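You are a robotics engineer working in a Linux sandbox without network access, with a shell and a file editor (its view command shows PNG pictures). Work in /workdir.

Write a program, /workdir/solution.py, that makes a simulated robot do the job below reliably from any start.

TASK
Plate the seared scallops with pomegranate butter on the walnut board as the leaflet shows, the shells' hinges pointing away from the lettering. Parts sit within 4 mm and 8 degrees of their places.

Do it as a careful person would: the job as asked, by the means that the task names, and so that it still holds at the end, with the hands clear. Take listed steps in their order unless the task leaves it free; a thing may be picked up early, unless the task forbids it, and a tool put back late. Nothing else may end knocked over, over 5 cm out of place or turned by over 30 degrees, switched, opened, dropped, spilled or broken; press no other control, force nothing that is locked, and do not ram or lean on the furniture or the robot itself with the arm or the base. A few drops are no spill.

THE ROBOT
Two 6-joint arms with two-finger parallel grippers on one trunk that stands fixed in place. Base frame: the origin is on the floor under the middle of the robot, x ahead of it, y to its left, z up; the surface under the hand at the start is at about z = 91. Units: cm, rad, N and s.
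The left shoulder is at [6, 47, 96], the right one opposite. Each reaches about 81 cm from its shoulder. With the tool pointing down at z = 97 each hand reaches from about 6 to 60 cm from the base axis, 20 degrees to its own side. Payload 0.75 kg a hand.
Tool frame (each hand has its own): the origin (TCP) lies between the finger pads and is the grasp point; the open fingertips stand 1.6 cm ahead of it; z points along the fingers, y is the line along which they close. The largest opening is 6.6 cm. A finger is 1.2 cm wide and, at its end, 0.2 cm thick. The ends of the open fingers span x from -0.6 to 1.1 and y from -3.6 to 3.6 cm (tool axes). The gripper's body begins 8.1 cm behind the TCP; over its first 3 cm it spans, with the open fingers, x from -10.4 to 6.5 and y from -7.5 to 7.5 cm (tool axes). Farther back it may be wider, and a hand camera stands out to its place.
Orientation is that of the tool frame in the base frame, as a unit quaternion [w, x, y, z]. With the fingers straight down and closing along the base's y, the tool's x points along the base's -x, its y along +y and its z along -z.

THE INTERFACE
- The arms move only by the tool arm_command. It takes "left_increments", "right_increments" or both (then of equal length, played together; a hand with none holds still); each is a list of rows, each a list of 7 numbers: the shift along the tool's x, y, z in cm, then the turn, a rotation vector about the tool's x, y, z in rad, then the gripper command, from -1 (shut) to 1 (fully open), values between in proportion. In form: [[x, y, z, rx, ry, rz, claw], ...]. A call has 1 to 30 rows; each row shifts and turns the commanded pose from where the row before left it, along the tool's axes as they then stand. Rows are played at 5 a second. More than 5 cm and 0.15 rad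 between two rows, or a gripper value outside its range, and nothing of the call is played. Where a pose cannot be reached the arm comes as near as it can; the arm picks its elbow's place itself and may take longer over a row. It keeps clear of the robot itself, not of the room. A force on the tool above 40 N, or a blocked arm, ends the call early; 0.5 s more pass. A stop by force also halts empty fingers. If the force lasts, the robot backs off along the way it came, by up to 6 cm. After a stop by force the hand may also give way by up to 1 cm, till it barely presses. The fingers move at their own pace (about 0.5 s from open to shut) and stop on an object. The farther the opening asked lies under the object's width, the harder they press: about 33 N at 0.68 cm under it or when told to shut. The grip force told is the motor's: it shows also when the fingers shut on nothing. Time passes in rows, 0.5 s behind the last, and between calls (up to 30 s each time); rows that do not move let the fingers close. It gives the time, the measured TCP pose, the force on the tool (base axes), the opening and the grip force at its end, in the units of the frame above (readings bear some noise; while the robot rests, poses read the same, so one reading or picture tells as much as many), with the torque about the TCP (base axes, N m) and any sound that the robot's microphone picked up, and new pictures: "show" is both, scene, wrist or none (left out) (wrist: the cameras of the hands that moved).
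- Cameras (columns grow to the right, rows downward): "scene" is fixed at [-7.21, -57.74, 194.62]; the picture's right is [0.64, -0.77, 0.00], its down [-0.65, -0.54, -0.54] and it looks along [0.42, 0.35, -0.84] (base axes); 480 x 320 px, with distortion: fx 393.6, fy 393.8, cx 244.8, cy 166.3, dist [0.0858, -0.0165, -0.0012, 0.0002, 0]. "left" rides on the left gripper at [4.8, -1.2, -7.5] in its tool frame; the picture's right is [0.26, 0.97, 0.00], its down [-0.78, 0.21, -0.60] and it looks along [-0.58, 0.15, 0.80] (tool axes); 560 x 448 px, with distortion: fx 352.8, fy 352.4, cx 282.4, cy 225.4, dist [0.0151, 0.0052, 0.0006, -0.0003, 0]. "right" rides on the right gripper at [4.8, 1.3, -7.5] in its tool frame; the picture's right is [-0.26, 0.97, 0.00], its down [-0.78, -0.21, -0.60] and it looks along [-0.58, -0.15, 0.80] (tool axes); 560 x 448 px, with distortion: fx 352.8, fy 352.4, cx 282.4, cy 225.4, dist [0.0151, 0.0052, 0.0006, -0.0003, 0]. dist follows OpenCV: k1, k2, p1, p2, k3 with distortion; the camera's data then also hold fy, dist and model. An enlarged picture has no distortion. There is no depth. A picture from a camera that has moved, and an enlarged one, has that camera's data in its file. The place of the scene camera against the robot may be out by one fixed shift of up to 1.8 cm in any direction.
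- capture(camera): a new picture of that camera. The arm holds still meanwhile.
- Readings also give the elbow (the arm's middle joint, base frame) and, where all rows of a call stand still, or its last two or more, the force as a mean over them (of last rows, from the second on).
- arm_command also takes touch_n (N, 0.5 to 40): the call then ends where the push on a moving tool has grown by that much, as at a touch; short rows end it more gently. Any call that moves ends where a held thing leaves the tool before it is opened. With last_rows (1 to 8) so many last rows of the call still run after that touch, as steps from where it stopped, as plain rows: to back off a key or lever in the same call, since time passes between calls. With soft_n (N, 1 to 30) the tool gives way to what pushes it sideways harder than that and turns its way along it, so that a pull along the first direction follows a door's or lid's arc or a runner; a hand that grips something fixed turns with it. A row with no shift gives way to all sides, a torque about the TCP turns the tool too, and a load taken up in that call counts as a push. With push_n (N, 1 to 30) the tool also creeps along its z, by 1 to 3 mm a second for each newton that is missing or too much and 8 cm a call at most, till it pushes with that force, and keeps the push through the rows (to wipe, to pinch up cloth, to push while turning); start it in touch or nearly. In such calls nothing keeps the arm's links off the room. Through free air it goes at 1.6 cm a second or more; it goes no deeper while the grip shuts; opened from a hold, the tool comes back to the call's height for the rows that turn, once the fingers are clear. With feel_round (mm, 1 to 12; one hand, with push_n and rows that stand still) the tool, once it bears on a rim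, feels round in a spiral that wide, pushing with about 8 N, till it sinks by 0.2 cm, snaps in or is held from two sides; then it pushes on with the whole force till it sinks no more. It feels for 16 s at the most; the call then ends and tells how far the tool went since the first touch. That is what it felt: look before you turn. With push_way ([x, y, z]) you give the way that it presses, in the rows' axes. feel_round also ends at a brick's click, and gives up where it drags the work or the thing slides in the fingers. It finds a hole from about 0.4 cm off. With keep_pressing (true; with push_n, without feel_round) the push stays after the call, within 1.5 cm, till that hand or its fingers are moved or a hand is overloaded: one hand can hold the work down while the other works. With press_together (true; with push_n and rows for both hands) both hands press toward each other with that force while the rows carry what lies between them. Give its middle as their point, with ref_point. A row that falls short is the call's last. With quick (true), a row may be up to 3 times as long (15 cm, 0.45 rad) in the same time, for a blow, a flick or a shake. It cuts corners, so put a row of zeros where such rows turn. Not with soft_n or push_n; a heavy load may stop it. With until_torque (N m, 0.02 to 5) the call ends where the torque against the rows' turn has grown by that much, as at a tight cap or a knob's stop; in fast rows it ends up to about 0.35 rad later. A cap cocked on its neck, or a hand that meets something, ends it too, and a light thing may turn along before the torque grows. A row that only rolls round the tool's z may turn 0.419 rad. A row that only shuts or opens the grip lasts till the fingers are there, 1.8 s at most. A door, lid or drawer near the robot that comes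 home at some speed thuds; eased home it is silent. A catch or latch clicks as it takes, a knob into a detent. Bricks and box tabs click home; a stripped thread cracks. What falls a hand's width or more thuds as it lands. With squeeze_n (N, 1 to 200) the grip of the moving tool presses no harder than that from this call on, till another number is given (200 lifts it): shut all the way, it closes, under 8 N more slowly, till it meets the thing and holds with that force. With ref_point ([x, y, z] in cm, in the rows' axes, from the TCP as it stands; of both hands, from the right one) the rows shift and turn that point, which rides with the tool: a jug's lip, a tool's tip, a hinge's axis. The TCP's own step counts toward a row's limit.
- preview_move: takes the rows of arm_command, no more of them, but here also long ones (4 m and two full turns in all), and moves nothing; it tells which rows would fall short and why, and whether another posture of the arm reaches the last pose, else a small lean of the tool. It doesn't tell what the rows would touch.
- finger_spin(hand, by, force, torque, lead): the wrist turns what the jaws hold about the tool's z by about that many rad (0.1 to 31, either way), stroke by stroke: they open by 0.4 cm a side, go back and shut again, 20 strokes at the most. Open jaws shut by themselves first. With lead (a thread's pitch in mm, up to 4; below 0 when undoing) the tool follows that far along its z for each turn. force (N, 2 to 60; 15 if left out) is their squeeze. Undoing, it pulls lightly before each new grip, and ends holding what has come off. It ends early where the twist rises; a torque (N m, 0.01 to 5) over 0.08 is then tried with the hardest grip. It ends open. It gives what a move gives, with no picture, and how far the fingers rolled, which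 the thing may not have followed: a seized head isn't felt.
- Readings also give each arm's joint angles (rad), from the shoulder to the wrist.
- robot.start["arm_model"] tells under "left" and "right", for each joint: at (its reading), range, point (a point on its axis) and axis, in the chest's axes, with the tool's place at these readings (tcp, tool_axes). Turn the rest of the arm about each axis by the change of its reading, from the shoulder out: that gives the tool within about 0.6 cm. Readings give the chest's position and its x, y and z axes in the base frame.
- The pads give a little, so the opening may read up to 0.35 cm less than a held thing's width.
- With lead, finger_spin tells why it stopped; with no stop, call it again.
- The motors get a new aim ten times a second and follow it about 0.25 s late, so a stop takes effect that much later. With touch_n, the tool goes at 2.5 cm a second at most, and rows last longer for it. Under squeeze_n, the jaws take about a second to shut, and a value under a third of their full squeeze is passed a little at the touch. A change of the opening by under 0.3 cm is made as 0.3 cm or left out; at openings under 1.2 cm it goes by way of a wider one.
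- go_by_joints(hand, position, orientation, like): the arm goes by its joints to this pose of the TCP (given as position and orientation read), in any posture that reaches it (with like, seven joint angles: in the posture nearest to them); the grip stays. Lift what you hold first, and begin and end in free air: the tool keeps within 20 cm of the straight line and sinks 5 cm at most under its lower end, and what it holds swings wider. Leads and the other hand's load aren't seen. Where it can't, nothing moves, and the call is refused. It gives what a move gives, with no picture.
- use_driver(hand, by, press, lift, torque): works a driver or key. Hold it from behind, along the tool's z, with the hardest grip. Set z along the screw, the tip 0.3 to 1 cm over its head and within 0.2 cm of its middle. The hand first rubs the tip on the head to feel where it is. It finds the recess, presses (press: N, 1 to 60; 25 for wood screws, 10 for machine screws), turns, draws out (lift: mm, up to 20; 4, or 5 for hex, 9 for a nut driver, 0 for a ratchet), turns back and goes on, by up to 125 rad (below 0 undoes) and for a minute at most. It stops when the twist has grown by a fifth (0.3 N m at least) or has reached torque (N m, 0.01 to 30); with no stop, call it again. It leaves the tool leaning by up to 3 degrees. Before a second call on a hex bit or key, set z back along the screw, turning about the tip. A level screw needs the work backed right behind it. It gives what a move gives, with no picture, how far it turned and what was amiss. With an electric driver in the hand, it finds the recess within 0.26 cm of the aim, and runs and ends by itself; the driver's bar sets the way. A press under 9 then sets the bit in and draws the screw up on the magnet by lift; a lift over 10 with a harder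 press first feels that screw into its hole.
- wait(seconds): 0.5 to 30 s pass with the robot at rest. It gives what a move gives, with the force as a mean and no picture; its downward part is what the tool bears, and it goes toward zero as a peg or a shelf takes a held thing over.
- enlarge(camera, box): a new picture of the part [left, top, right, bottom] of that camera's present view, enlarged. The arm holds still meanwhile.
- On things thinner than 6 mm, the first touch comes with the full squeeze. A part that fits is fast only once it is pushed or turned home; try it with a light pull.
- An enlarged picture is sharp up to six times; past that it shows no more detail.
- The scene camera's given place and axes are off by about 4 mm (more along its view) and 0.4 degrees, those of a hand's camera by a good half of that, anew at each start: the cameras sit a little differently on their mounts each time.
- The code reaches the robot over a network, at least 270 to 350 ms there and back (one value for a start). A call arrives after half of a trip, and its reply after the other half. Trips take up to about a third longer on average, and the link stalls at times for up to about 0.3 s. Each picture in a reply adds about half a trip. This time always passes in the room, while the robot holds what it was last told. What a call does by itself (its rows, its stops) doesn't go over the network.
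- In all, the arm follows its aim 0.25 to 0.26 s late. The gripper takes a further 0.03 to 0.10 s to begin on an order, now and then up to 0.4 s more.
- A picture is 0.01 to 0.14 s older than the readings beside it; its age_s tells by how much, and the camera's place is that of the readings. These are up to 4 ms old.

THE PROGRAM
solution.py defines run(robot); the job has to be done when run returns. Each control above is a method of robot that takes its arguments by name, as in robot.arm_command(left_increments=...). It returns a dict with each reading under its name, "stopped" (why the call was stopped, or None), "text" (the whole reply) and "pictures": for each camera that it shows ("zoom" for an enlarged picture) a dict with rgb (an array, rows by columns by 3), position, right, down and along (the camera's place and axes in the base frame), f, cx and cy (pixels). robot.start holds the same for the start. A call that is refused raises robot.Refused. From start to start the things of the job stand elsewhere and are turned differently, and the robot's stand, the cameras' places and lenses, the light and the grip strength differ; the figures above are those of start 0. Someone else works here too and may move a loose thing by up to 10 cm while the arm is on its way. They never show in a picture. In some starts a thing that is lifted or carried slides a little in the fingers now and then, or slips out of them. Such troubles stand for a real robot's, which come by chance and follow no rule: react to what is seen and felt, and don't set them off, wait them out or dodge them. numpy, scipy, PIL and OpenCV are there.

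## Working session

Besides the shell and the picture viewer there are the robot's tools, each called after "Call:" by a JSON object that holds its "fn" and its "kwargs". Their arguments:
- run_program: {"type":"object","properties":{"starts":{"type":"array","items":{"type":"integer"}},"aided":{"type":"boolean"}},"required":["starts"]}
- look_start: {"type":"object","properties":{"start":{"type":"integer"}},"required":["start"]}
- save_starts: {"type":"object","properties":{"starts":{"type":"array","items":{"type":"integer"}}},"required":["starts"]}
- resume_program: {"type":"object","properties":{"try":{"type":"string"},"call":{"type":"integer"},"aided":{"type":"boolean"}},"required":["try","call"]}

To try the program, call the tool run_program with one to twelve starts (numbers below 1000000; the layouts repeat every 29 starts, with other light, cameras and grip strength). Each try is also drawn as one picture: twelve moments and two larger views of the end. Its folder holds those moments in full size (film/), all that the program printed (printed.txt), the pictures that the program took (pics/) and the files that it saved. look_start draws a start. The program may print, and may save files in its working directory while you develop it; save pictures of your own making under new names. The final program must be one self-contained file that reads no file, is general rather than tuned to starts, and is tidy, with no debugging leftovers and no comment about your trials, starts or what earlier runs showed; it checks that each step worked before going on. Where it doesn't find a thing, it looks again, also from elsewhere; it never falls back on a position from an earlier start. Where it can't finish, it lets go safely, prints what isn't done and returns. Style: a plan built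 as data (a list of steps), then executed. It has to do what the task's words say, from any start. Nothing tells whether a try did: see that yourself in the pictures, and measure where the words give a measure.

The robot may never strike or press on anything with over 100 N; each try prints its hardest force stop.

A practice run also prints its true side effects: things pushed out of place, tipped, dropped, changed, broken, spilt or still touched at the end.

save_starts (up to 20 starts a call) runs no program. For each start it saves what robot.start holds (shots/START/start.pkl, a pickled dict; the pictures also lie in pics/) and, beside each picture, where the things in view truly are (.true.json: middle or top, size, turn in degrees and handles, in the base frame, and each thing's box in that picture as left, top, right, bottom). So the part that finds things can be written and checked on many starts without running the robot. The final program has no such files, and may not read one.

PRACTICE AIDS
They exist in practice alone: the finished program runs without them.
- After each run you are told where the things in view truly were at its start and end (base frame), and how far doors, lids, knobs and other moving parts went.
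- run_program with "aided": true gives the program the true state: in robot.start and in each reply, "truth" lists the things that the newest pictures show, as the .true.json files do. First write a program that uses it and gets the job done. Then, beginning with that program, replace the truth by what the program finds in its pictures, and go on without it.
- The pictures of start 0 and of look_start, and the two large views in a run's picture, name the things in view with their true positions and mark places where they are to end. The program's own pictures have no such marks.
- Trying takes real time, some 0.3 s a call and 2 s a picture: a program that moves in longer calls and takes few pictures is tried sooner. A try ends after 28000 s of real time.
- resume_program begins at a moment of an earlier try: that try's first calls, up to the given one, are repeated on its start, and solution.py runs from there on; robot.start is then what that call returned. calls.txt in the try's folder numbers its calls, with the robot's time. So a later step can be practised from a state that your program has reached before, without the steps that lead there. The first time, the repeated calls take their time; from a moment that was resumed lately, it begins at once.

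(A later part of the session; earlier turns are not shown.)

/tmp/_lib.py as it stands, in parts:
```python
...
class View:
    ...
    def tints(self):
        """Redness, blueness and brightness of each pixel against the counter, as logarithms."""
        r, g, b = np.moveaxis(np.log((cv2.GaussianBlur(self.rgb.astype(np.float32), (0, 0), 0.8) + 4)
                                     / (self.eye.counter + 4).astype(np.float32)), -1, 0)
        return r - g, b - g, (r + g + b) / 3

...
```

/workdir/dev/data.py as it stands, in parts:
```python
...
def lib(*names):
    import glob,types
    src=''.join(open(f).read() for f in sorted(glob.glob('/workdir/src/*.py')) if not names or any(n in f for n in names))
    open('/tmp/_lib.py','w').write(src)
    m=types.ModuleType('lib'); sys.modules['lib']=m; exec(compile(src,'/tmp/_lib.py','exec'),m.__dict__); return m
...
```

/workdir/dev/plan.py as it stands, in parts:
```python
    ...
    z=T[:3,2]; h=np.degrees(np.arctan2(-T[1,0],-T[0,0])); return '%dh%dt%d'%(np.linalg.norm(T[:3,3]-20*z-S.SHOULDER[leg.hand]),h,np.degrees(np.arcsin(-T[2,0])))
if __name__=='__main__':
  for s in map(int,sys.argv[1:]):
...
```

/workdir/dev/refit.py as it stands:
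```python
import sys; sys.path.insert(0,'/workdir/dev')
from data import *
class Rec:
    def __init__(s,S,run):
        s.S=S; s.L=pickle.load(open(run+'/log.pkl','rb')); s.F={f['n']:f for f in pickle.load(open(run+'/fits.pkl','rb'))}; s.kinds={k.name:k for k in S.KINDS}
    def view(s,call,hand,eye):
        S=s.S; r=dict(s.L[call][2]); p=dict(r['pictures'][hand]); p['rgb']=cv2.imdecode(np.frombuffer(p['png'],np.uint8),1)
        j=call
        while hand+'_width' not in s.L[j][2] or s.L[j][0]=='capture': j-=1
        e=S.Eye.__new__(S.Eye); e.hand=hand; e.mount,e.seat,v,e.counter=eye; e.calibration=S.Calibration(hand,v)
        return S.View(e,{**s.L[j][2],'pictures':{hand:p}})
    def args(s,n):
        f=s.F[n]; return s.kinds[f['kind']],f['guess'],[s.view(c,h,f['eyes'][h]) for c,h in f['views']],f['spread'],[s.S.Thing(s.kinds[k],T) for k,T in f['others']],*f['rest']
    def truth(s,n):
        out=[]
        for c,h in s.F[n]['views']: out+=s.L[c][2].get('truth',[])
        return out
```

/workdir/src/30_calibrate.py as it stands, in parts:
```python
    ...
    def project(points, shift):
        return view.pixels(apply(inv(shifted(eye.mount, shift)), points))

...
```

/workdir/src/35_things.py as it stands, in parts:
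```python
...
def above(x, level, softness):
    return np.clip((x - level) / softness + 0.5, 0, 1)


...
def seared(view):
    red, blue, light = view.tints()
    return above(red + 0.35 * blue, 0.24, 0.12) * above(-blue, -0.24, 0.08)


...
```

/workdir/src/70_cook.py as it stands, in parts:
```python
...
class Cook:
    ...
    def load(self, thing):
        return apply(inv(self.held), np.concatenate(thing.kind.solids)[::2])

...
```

Call:
{"fn": "run_program", "kwargs": {"starts": [3,8,13,19], "aided": true}}

```text
start 3: the program ran to its end; ended at 622 s after 220 calls; force stops 0; side effects: none; picture: runs/024_start3/film.png
truly, at the start (base frame, cm): walnut serving board middle [48.0, 6.9, 92.0], turned -90.0 degrees; shell dish middle [46.7, 36.2, 92.2], turned -100.0 degrees; seared king scallop middle [33.0, 20.2, 92.7], turned -86.0 degrees; pomegranate butter pat middle [36.4, -11.1, 92.3], turned -165.0 degrees; shell dish middle [32.2, 31.9, 92.2], turned 15.0 degrees; seared king scallop middle [33.6, 13.1, 92.7], turned -16.0 degrees; pomegranate butter pat middle [29.2, -10.1, 91.6], turned 161.0 degrees; shell dish middle [39.9, 48.9, 92.2], turned 56.0 degrees; seared king scallop middle [34.1, 5.9, 92.7], turned 54.0 degrees; pomegranate butter pat middle [51.8, -25.9, 91.6], turned 92.0 degrees; pomegranate jelly cup middle [48.9, -17.1, 92.8], turned 144.0 degrees; lemon half middle [41.5, -21.6, 92.5], turned -85.0 degrees; steel resting tray middle [33.6, 13.1, 91.4], turned -86.0 degrees; butter slate middle [35.5, -9.3, 91.3], turned -90.0 degrees; leaflet middle [45.4, -50.0, 104.3], turned -90.0 degrees; measuring jug middle [67.5, -26.0, 98.2], turned 20.0 degrees
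truly, at the end (base frame, cm): walnut serving board middle [48.0, 6.9, 92.0], turned -90.0 degrees; shell dish middle [46.7, 36.2, 92.2], turned -100.0 degrees; seared king scallop middle [36.0, 42.1, 92.9], turned 158.0 degrees; pomegranate butter pat middle [47.3, 44.6, 92.2], turned 75.0 degrees; shell dish middle [32.2, 31.9, 92.2], turned 15.0 degrees; seared king scallop middle [33.6, 13.1, 92.7], turned -16.0 degrees; pomegranate butter pat middle [32.1, 50.3, 92.2], turned -179.0 degrees; shell dish middle [39.9, 48.9, 92.2], turned 56.0 degrees; seared king scallop middle [34.1, 5.9, 92.7], turned 54.0 degrees; pomegranate butter pat middle [51.8, -25.9, 91.6], turned 92.0 degrees; pomegranate jelly cup middle [48.9, -17.1, 92.8], turned 144.0 degrees; lemon half middle [34.8, -23.1, 92.8], turned -28.0 degrees; leaflet middle [45.4, -50.0, 104.3], turned -90.0 degrees; butter slate middle [35.5, -9.3, 91.3], turned -90.0 degrees
truly, parts that move: pepper mill head turns from 0 (shut) to 360 (open) degrees: -0 at the start, -0 to -0 on the way, -0 at the end; salt mill head turns from 0 (shut) to 360 (open) degrees: 0 at the start, 0 to 0 on the way, 0 at the end
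                                                                                                                                                                                                                                                                                                                                                                                                                                                                                                                                                                                                                                                                                                                                                                                                                                                                                                                                                                                                                                                                                                                                                                                                                                                                                                                                                                                                                                                                                                                                                                                                                                                                                                                                                                                                                                                                                                                                                                                                                                      
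lemon half {'centre': [34.8, -23.1, 92.8], 'yaw': -28.0, 'tilt': 53, 'foot_top_z': [89.3, 96.3]} dropped at [ 33.41 -24.    91.  ]
scallop {'centre': [36.0, 42.1, 92.9], 'yaw': 158.0, 'tilt': 90, 'foot_top_z': [90.3, 95.4]} dropped at [33.41 44.   91.  ]
butter pat {'centre': [47.3, 44.6, 92.2], 'yaw': 75.0, 'tilt': 90, 'foot_top_z': [90.7, 93.6]} dropped at [47.41 44.   91.  ]
butter pat {'centre': [32.1, 50.3, 92.2], 'yaw': -179.0, 'tilt': 90, 'foot_top_z': [90.7, 93.6]} dropped at [33.41 50.   91.  ]
[169] tour
real s 257 calls 220

start 8: the program ran to its end; ended at 676 s after 240 calls; force stops 0; side effects: none; picture: runs/024_start8/film.png
truly, at the start (base frame, cm): walnut serving board middle [43.3, 14.3, 92.0], turned -90.0 degrees; shell dish middle [43.7, 40.2, 92.2], turned -60.0 degrees; seared king scallop middle [28.5, 29.0, 92.7], turned -90.0 degrees; pomegranate butter pat middle [34.1, -0.3, 92.1], turned -15.0 degrees; shell dish middle [30.2, 42.9, 92.2], turned -71.0 degrees; seared king scallop middle [28.6, 21.8, 92.7], turned -20.0 degrees; pomegranate butter pat middle [37.4, -15.2, 91.6], turned -171.0 degrees; shell dish middle [42.4, 59.4, 92.2], turned -54.0 degrees; seared king scallop middle [28.6, 14.6, 92.7], turned 50.0 degrees; pomegranate butter pat middle [24.8, -1.0, 91.6], turned 134.0 degrees; pomegranate jelly cup middle [46.6, -13.5, 92.8], turned 44.0 degrees; lemon half middle [29.3, -17.4, 92.5], turned -65.0 degrees; butter slate middle [30.5, -4.3, 91.3], turned -90.0 degrees; steel resting tray middle [28.6, 21.8, 91.4], turned -90.0 degrees; measuring jug middle [62.5, -21.0, 98.2], turned 20.0 degrees; leaflet middle [38.2, -44.3, 104.3], turned -93.0 degrees
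truly, at the end (base frame, cm): walnut serving board middle [43.3, 14.3, 92.0], turned -90.0 degrees; shell dish middle [43.7, 40.2, 92.2], turned -60.0 degrees; seared king scallop middle [39.7, 48.4, 92.9], turned 90.0 degrees; pomegranate butter pat middle [31.4, 52.6, 92.2], turned -76.0 degrees; shell dish middle [30.2, 42.9, 92.2], turned -71.0 degrees; seared king scallop middle [29.1, 36.5, 92.9], turned 48.0 degrees; pomegranate butter pat middle [37.6, -6.2, 92.2], turned 75.0 degrees; shell dish middle [42.4, 59.4, 92.2], turned -54.0 degrees; seared king scallop middle [28.6, 14.6, 92.7], turned 50.0 degrees; pomegranate butter pat middle [24.8, -1.0, 91.6], turned 134.0 degrees; pomegranate jelly cup middle [46.6, -13.5, 92.8], turned 44.0 degrees; lemon half middle [28.4, 53.3, 92.5], turned -88.0 degrees; leaflet middle [38.2, -44.3, 104.3], turned -93.0 degrees; steel resting tray middle [28.6, 21.8, 91.4], turned -90.0 degrees; butter slate middle [30.5, -4.3, 91.3], turned -90.0 degrees
truly, parts that move: salt mill head turns from 0 (shut) to 360 (open) degrees: 0 at the start, 0 to 0 on the way, 0 at the end; pepper mill head turns from 0 (shut) to 360 (open) degrees: -0 at the start, -0 to -0 on the way, -0 at the end
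                                                                                                                                                                                                                                                                                                                                                                                                                                                                                                                                                                                                                                                                                                                                                                                                                                                                                                                                                                                                                                                                                                                                                                                                                                                                                                                                                                                                                                                                                                                                                                                                                                                                                                                                                                                                                                                                                                                                                                                                    
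lemon half None dropped at [27.61 50.   91.  ]
scallop {'centre': [39.7, 48.4, 92.9], 'yaw': 90.0, 'tilt': 90, 'foot_top_z': [90.2, 95.6]} dropped at [39.61 48.   91.  ]
butter pat {'centre': [31.4, 52.6, 92.2], 'yaw': -76.0, 'tilt': 90, 'foot_top_z': [90.9, 93.5]} dropped at [31.61 50.   91.  ]
scallop {'centre': [29.1, 36.5, 92.9], 'yaw': 48.0, 'tilt': 90, 'foot_top_z': [90.2, 95.6]} dropped at [28.9 36.  91. ]
butter pat {'centre': [37.6, -6.2, 92.2], 'yaw': 75.0, 'tilt': 90, 'foot_top_z': [90.5, 93.9]} dropped at [36.16 -8.   91.  ]
[190] tour
real s 275 calls 240

start 13: the program ran to its end; ended at 686 s after 248 calls; force stops 0; side effects: none; picture: runs/024_start13/film.png
truly, at the start (base frame, cm): walnut serving board middle [44.8, 14.3, 92.0], turned -89.0 degrees; shell dish middle [43.8, 45.7, 92.2], turned -114.0 degrees; seared king scallop middle [30.2, 25.1, 92.7], turned -97.0 degrees; pomegranate butter pat middle [32.7, -1.7, 92.3], turned -170.0 degrees; shell dish middle [32.9, 37.7, 92.2], turned 85.0 degrees; seared king scallop middle [29.3, 18.0, 92.7], turned -27.0 degrees; pomegranate butter pat middle [25.7, 2.2, 91.6], turned 169.0 degrees; shell dish middle [42.2, 61.0, 92.2], turned -35.0 degrees; seared king scallop middle [28.5, 10.8, 92.7], turned 43.0 degrees; pomegranate butter pat middle [43.9, -10.4, 91.6], turned 17.0 degrees; pomegranate jelly cup middle [45.8, -17.1, 92.8], turned -95.0 degrees; lemon half middle [27.3, -19.1, 92.5], turned -111.0 degrees; butter slate middle [30.5, -4.3, 91.3], turned -90.0 degrees; steel resting tray middle [29.3, 18.0, 91.4], turned -97.0 degrees; measuring jug middle [62.5, -21.0, 98.2], turned 20.0 degrees; leaflet middle [40.6, -46.0, 104.3], turned -90.0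 degrees
truly, at the end (base frame, cm): 
truly, parts that move: salt mill head turns from 0 (shut) to 360 (open) degrees: 0 at the start, 0 to 0 on the way, 0 at the end; pepper mill head turns from 0 (shut) to 360 (open) degrees: -0 at the start, -0 to -0 on the way, -0 at the end
                                                                                                                                                                                                                                                                                                                                                                                                                                                                                                                                                                                                                                                                                                                                                                                                                                                                                                                                                                                                                                                                                                                                                                                                                                                                                                                                                                                                                                                                                                                                                                                                                                                                                                                                                                                                                                                                                                                                                                                      
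lemon half {'centre': [25.1, 45.7, 92.5], 'yaw': -64.0, 'tilt': 0, 'foot_top_z': [91.0, 94.0]} dropped at [27.21 44.   91.  ]
jelly cup {'centre': [37.5, -17.4, 93.1], 'yaw': 28.0, 'tilt': 86, 'foot_top_z': [90.4, 95.8]} dropped at [ 35.21 -18.    91.  ]
scallop {'centre': [36.5, 43.6, 92.3], 'yaw': 164.0, 'tilt': 180, 'foot_top_z': [91.0, 93.6]} dropped at [33.21 46.   91.  ]
butter pat {'centre': [28.6, -19.6, 92.2], 'yaw': 30.0, 'tilt': 90, 'foot_top_z': [90.7, 93.6]} dropped at [ 27.21 -20.    91.  ]
butter pat None dropped at [27.21 54.   91.  ]
[197] tour
real s 271 calls 248

start 19: the program ran to its end; ended at 453 s after 159 calls; force stops 0; side effects: none; picture: runs/024_start19/film.png
truly, at the start (base frame, cm): walnut serving board middle [48.5, 6.5, 92.0], turned -90.0 degrees; shell dish middle [51.8, 36.5, 92.2], turned 46.0 degrees; seared king scallop middle [34.3, 21.6, 92.7], turned -89.0 degrees; pomegranate butter pat middle [31.0, -3.7, 91.6], turned 150.0 degrees; shell dish middle [37.2, 35.9, 92.2], turned -108.0 degrees; seared king scallop middle [34.4, 14.4, 92.7], turned -19.0 degrees; pomegranate butter pat middle [37.3, -22.7, 91.6], turned -43.0 degrees; shell dish middle [45.1, 53.0, 92.2], turned 14.0 degrees; seared king scallop middle [34.6, 7.2, 92.7], turned 51.0 degrees; pomegranate butter pat middle [30.3, -29.0, 91.6], turned 135.0 degrees; pomegranate jelly cup middle [53.1, -18.1, 92.8], turned 180.0 degrees; lemon half middle [45.8, -23.3, 92.5], turned -105.0 degrees; steel resting tray middle [34.4, 14.4, 91.4], turned -89.0 degrees; butter slate middle [35.5, -9.3, 91.3], turned -90.0 degrees; leaflet middle [45.4, -50.0, 104.3], turned -90.0 degrees; measuring jug middle [67.5, -26.0, 98.2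], turned 20.0 degrees
truly, at the end (base frame, cm): walnut serving board middle [48.5, 6.5, 92.0], turned -90.0 degrees; shell dish middle [51.8, 36.5, 92.2], turned 46.0 degrees; seared king scallop middle [44.7, 40.0, 92.9], turned 45.0 degrees; pomegranate butter pat middle [37.2, 45.0, 92.2], turned 136.0 degrees; shell dish middle [37.2, 35.9, 92.2], turned -108.0 degrees; pomegranate butter pat middle [37.3, -22.7, 91.6], turned -43.0 degrees; shell dish middle [45.1, 53.0, 92.2], turned 14.0 degrees; seared king scallop middle [34.6, 7.2, 92.7], turned 51.0 degrees; pomegranate butter pat middle [30.3, -29.0, 91.6], turned 135.0 degrees; pomegranate jelly cup middle [53.1, -18.1, 92.8], turned 180.0 degrees; lemon half middle [45.8, -23.3, 92.5], turned -105.0 degrees; leaflet middle [45.4, -50.0, 104.3], turned -90.0 degrees; butter slate middle [35.5, -9.3, 91.3], turned -90.0 degrees
truly, parts that move: pepper mill head turns from 0 (shut) to 360 (open) degrees: -0 at the start, -0 to -0 on the way, -0 at the end; salt mill head turns from 0 (shut) to 360 (open) degrees: 0 at the start, 0 to 0 on the way, 0 at the end
                                                                                                                                                                                                                                                                                                                                                                                                                                                                                                                                                                                                                                                                                                                                                                                                                                                                                                                                                                                                                                                                                                                                                                                                                                                                                           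                                                                                                                                                                                                                                                                                                                                                                                                                                                                                                                                                                                                                                                                                                                                                                                                                                                                                                                                                                                                              
butter pat {'centre': [37.2, 45.0, 92.2], 'yaw': 136.0, 'tilt': 90, 'foot_top_z': [90.5, 93.9]} dropped at [37.61 44.   91.  ]
scallop {'centre': [44.7, 40.0, 92.9], 'yaw': 45.0, 'tilt': 90, 'foot_top_z': [90.3, 95.4]} dropped at [45.61 40.   91.  ]
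[107] tour
real s 196 calls 159
```

```bash
cd /workdir && cat > dev/fallen.py <<'E'
import sys,glob; sys.path.insert(0,'/workdir/dev')
from refit import *
def cases(S,pattern='runs/024_*'):
    for run in sorted(glob.glob(pattern)):
        R=Rec(S,run); X=pickle.load(open(run+'/x.pkl','rb'))
        get=lambda cs:[R.view(c,h,X['eyes'][h]) for c,h in cs]
        for c in X['cases']:
            yield run,c,get,X,R
if __name__=='__main__':
    S=lib(); rows=[]
    for run,c,get,X,R in cases(S):
        row=[]
        for v in get(c['near']):
            u=v.project(np.array(c['truth']['centre'])); row.append(cv2.getRectSubPix(v.rgb[...,::-1].copy(),(170,170),tuple(map(float,u))))
        row+= [np.zeros((170,170,3),np.uint8)]*(3-len(row)); im=np.hstack(row)
        cv2.putText(im,'%s %s t%d'%(run[14:],c['kind'],c['truth']['tilt']),(2,12),0,.45,(0,255,0)); rows.append(im)
    rows+=[rows[0]*0]*(-len(rows)%3)
    cv2.imwrite('/tmp/a.png',np.vstack([np.hstack(rows[i:i+3]) for i in range(0,len(rows),3)]))
E
python3 dev/fallen.py
```

```text
(no output)
```

View /tmp/a.png

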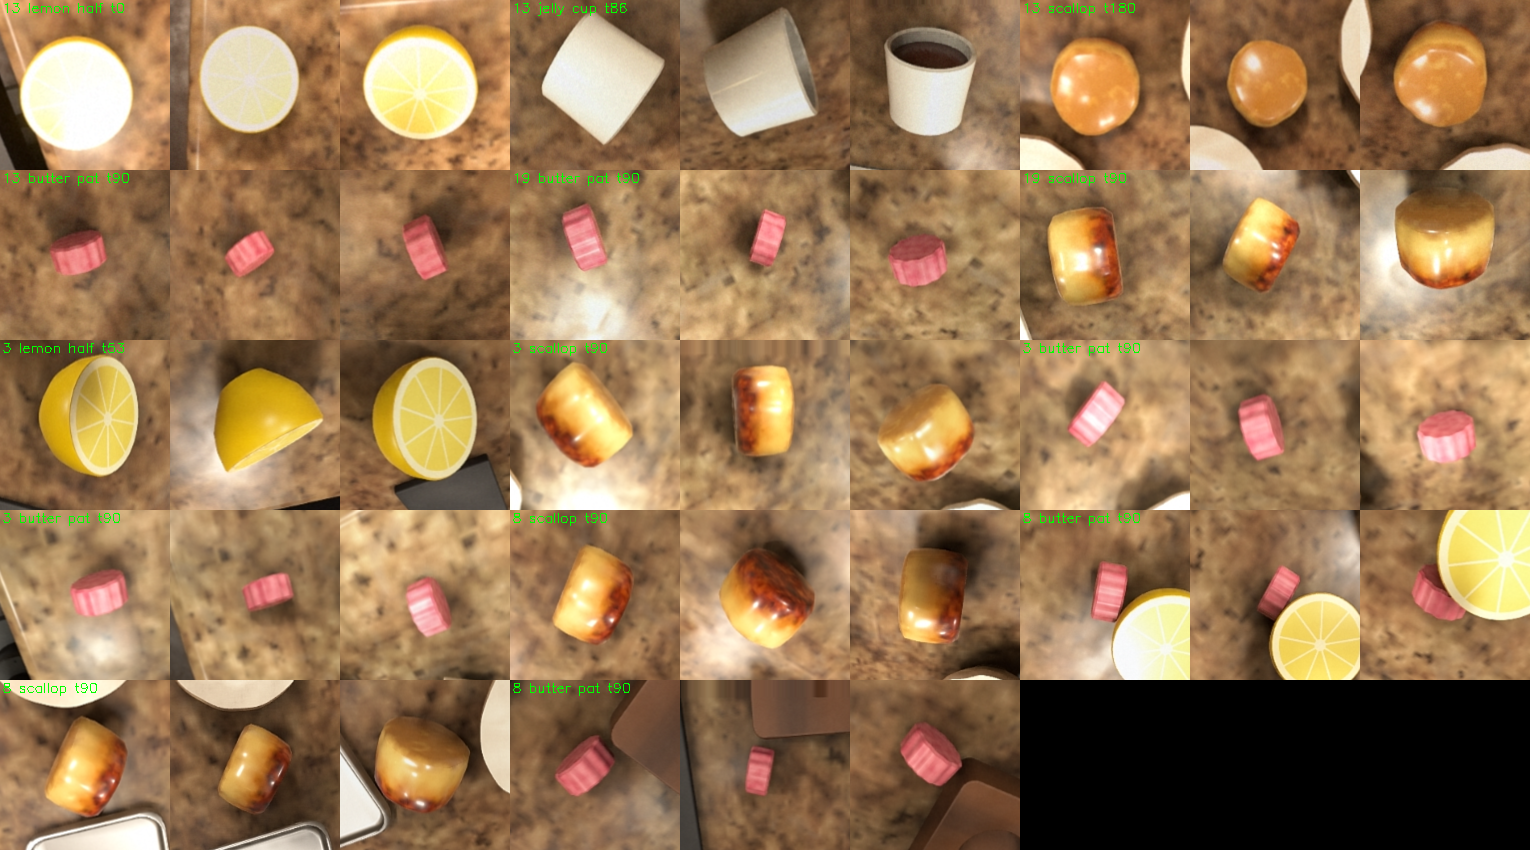

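```bash
cd /workdir && cat > /tmp/a.py <<'E'
import sys; sys.path.insert(0,'/workdir/dev')
from fallen import *
S=lib(); rows=[]
def golden(view):
    red, blue, light = view.tints()
    return S.above(-blue, 0.16, 0.12)
def gold_level(view):
    red, green, blue = np.moveaxis(cv2.GaussianBlur(view.rgb.astype(np.float32), (0, 0), 0.8), -1, 0)
    return cv2.morphologyEx(2.5*(red - blue) / (red + blue + 20), cv2.MORPH_CLOSE, cv2.getStructuringElement(cv2.MORPH_ELLIPSE, (9, 9)))
for run,c,get,X,R in cases(S):
    if c['kind'] not in ('scallop','lemon half'): continue
    row=[]
    for v in get(c['near'][:1]+c['far'][1:2]):
        u=tuple(map(float,v.project(np.array(c['truth']['centre'])))); cut=lambda im:cv2.getRectSubPix(np.ascontiguousarray(im),(150,150),u)
        g=lambda a:cut(np.dstack([np.clip(a*255,0,255).astype(np.uint8)]*3))
        r,b,l=v.tints()
        row+=[cut(v.rgb[...,::-1]),g(0.5-b),g(golden(v)),g(gold_level(v)/2),g(S.seared(v))]
    rows.append(np.hstack(row))
cv2.imwrite('/tmp/a.png',np.vstack(rows))
E
python3 /tmp/a.py
```

```text
(no output)
```

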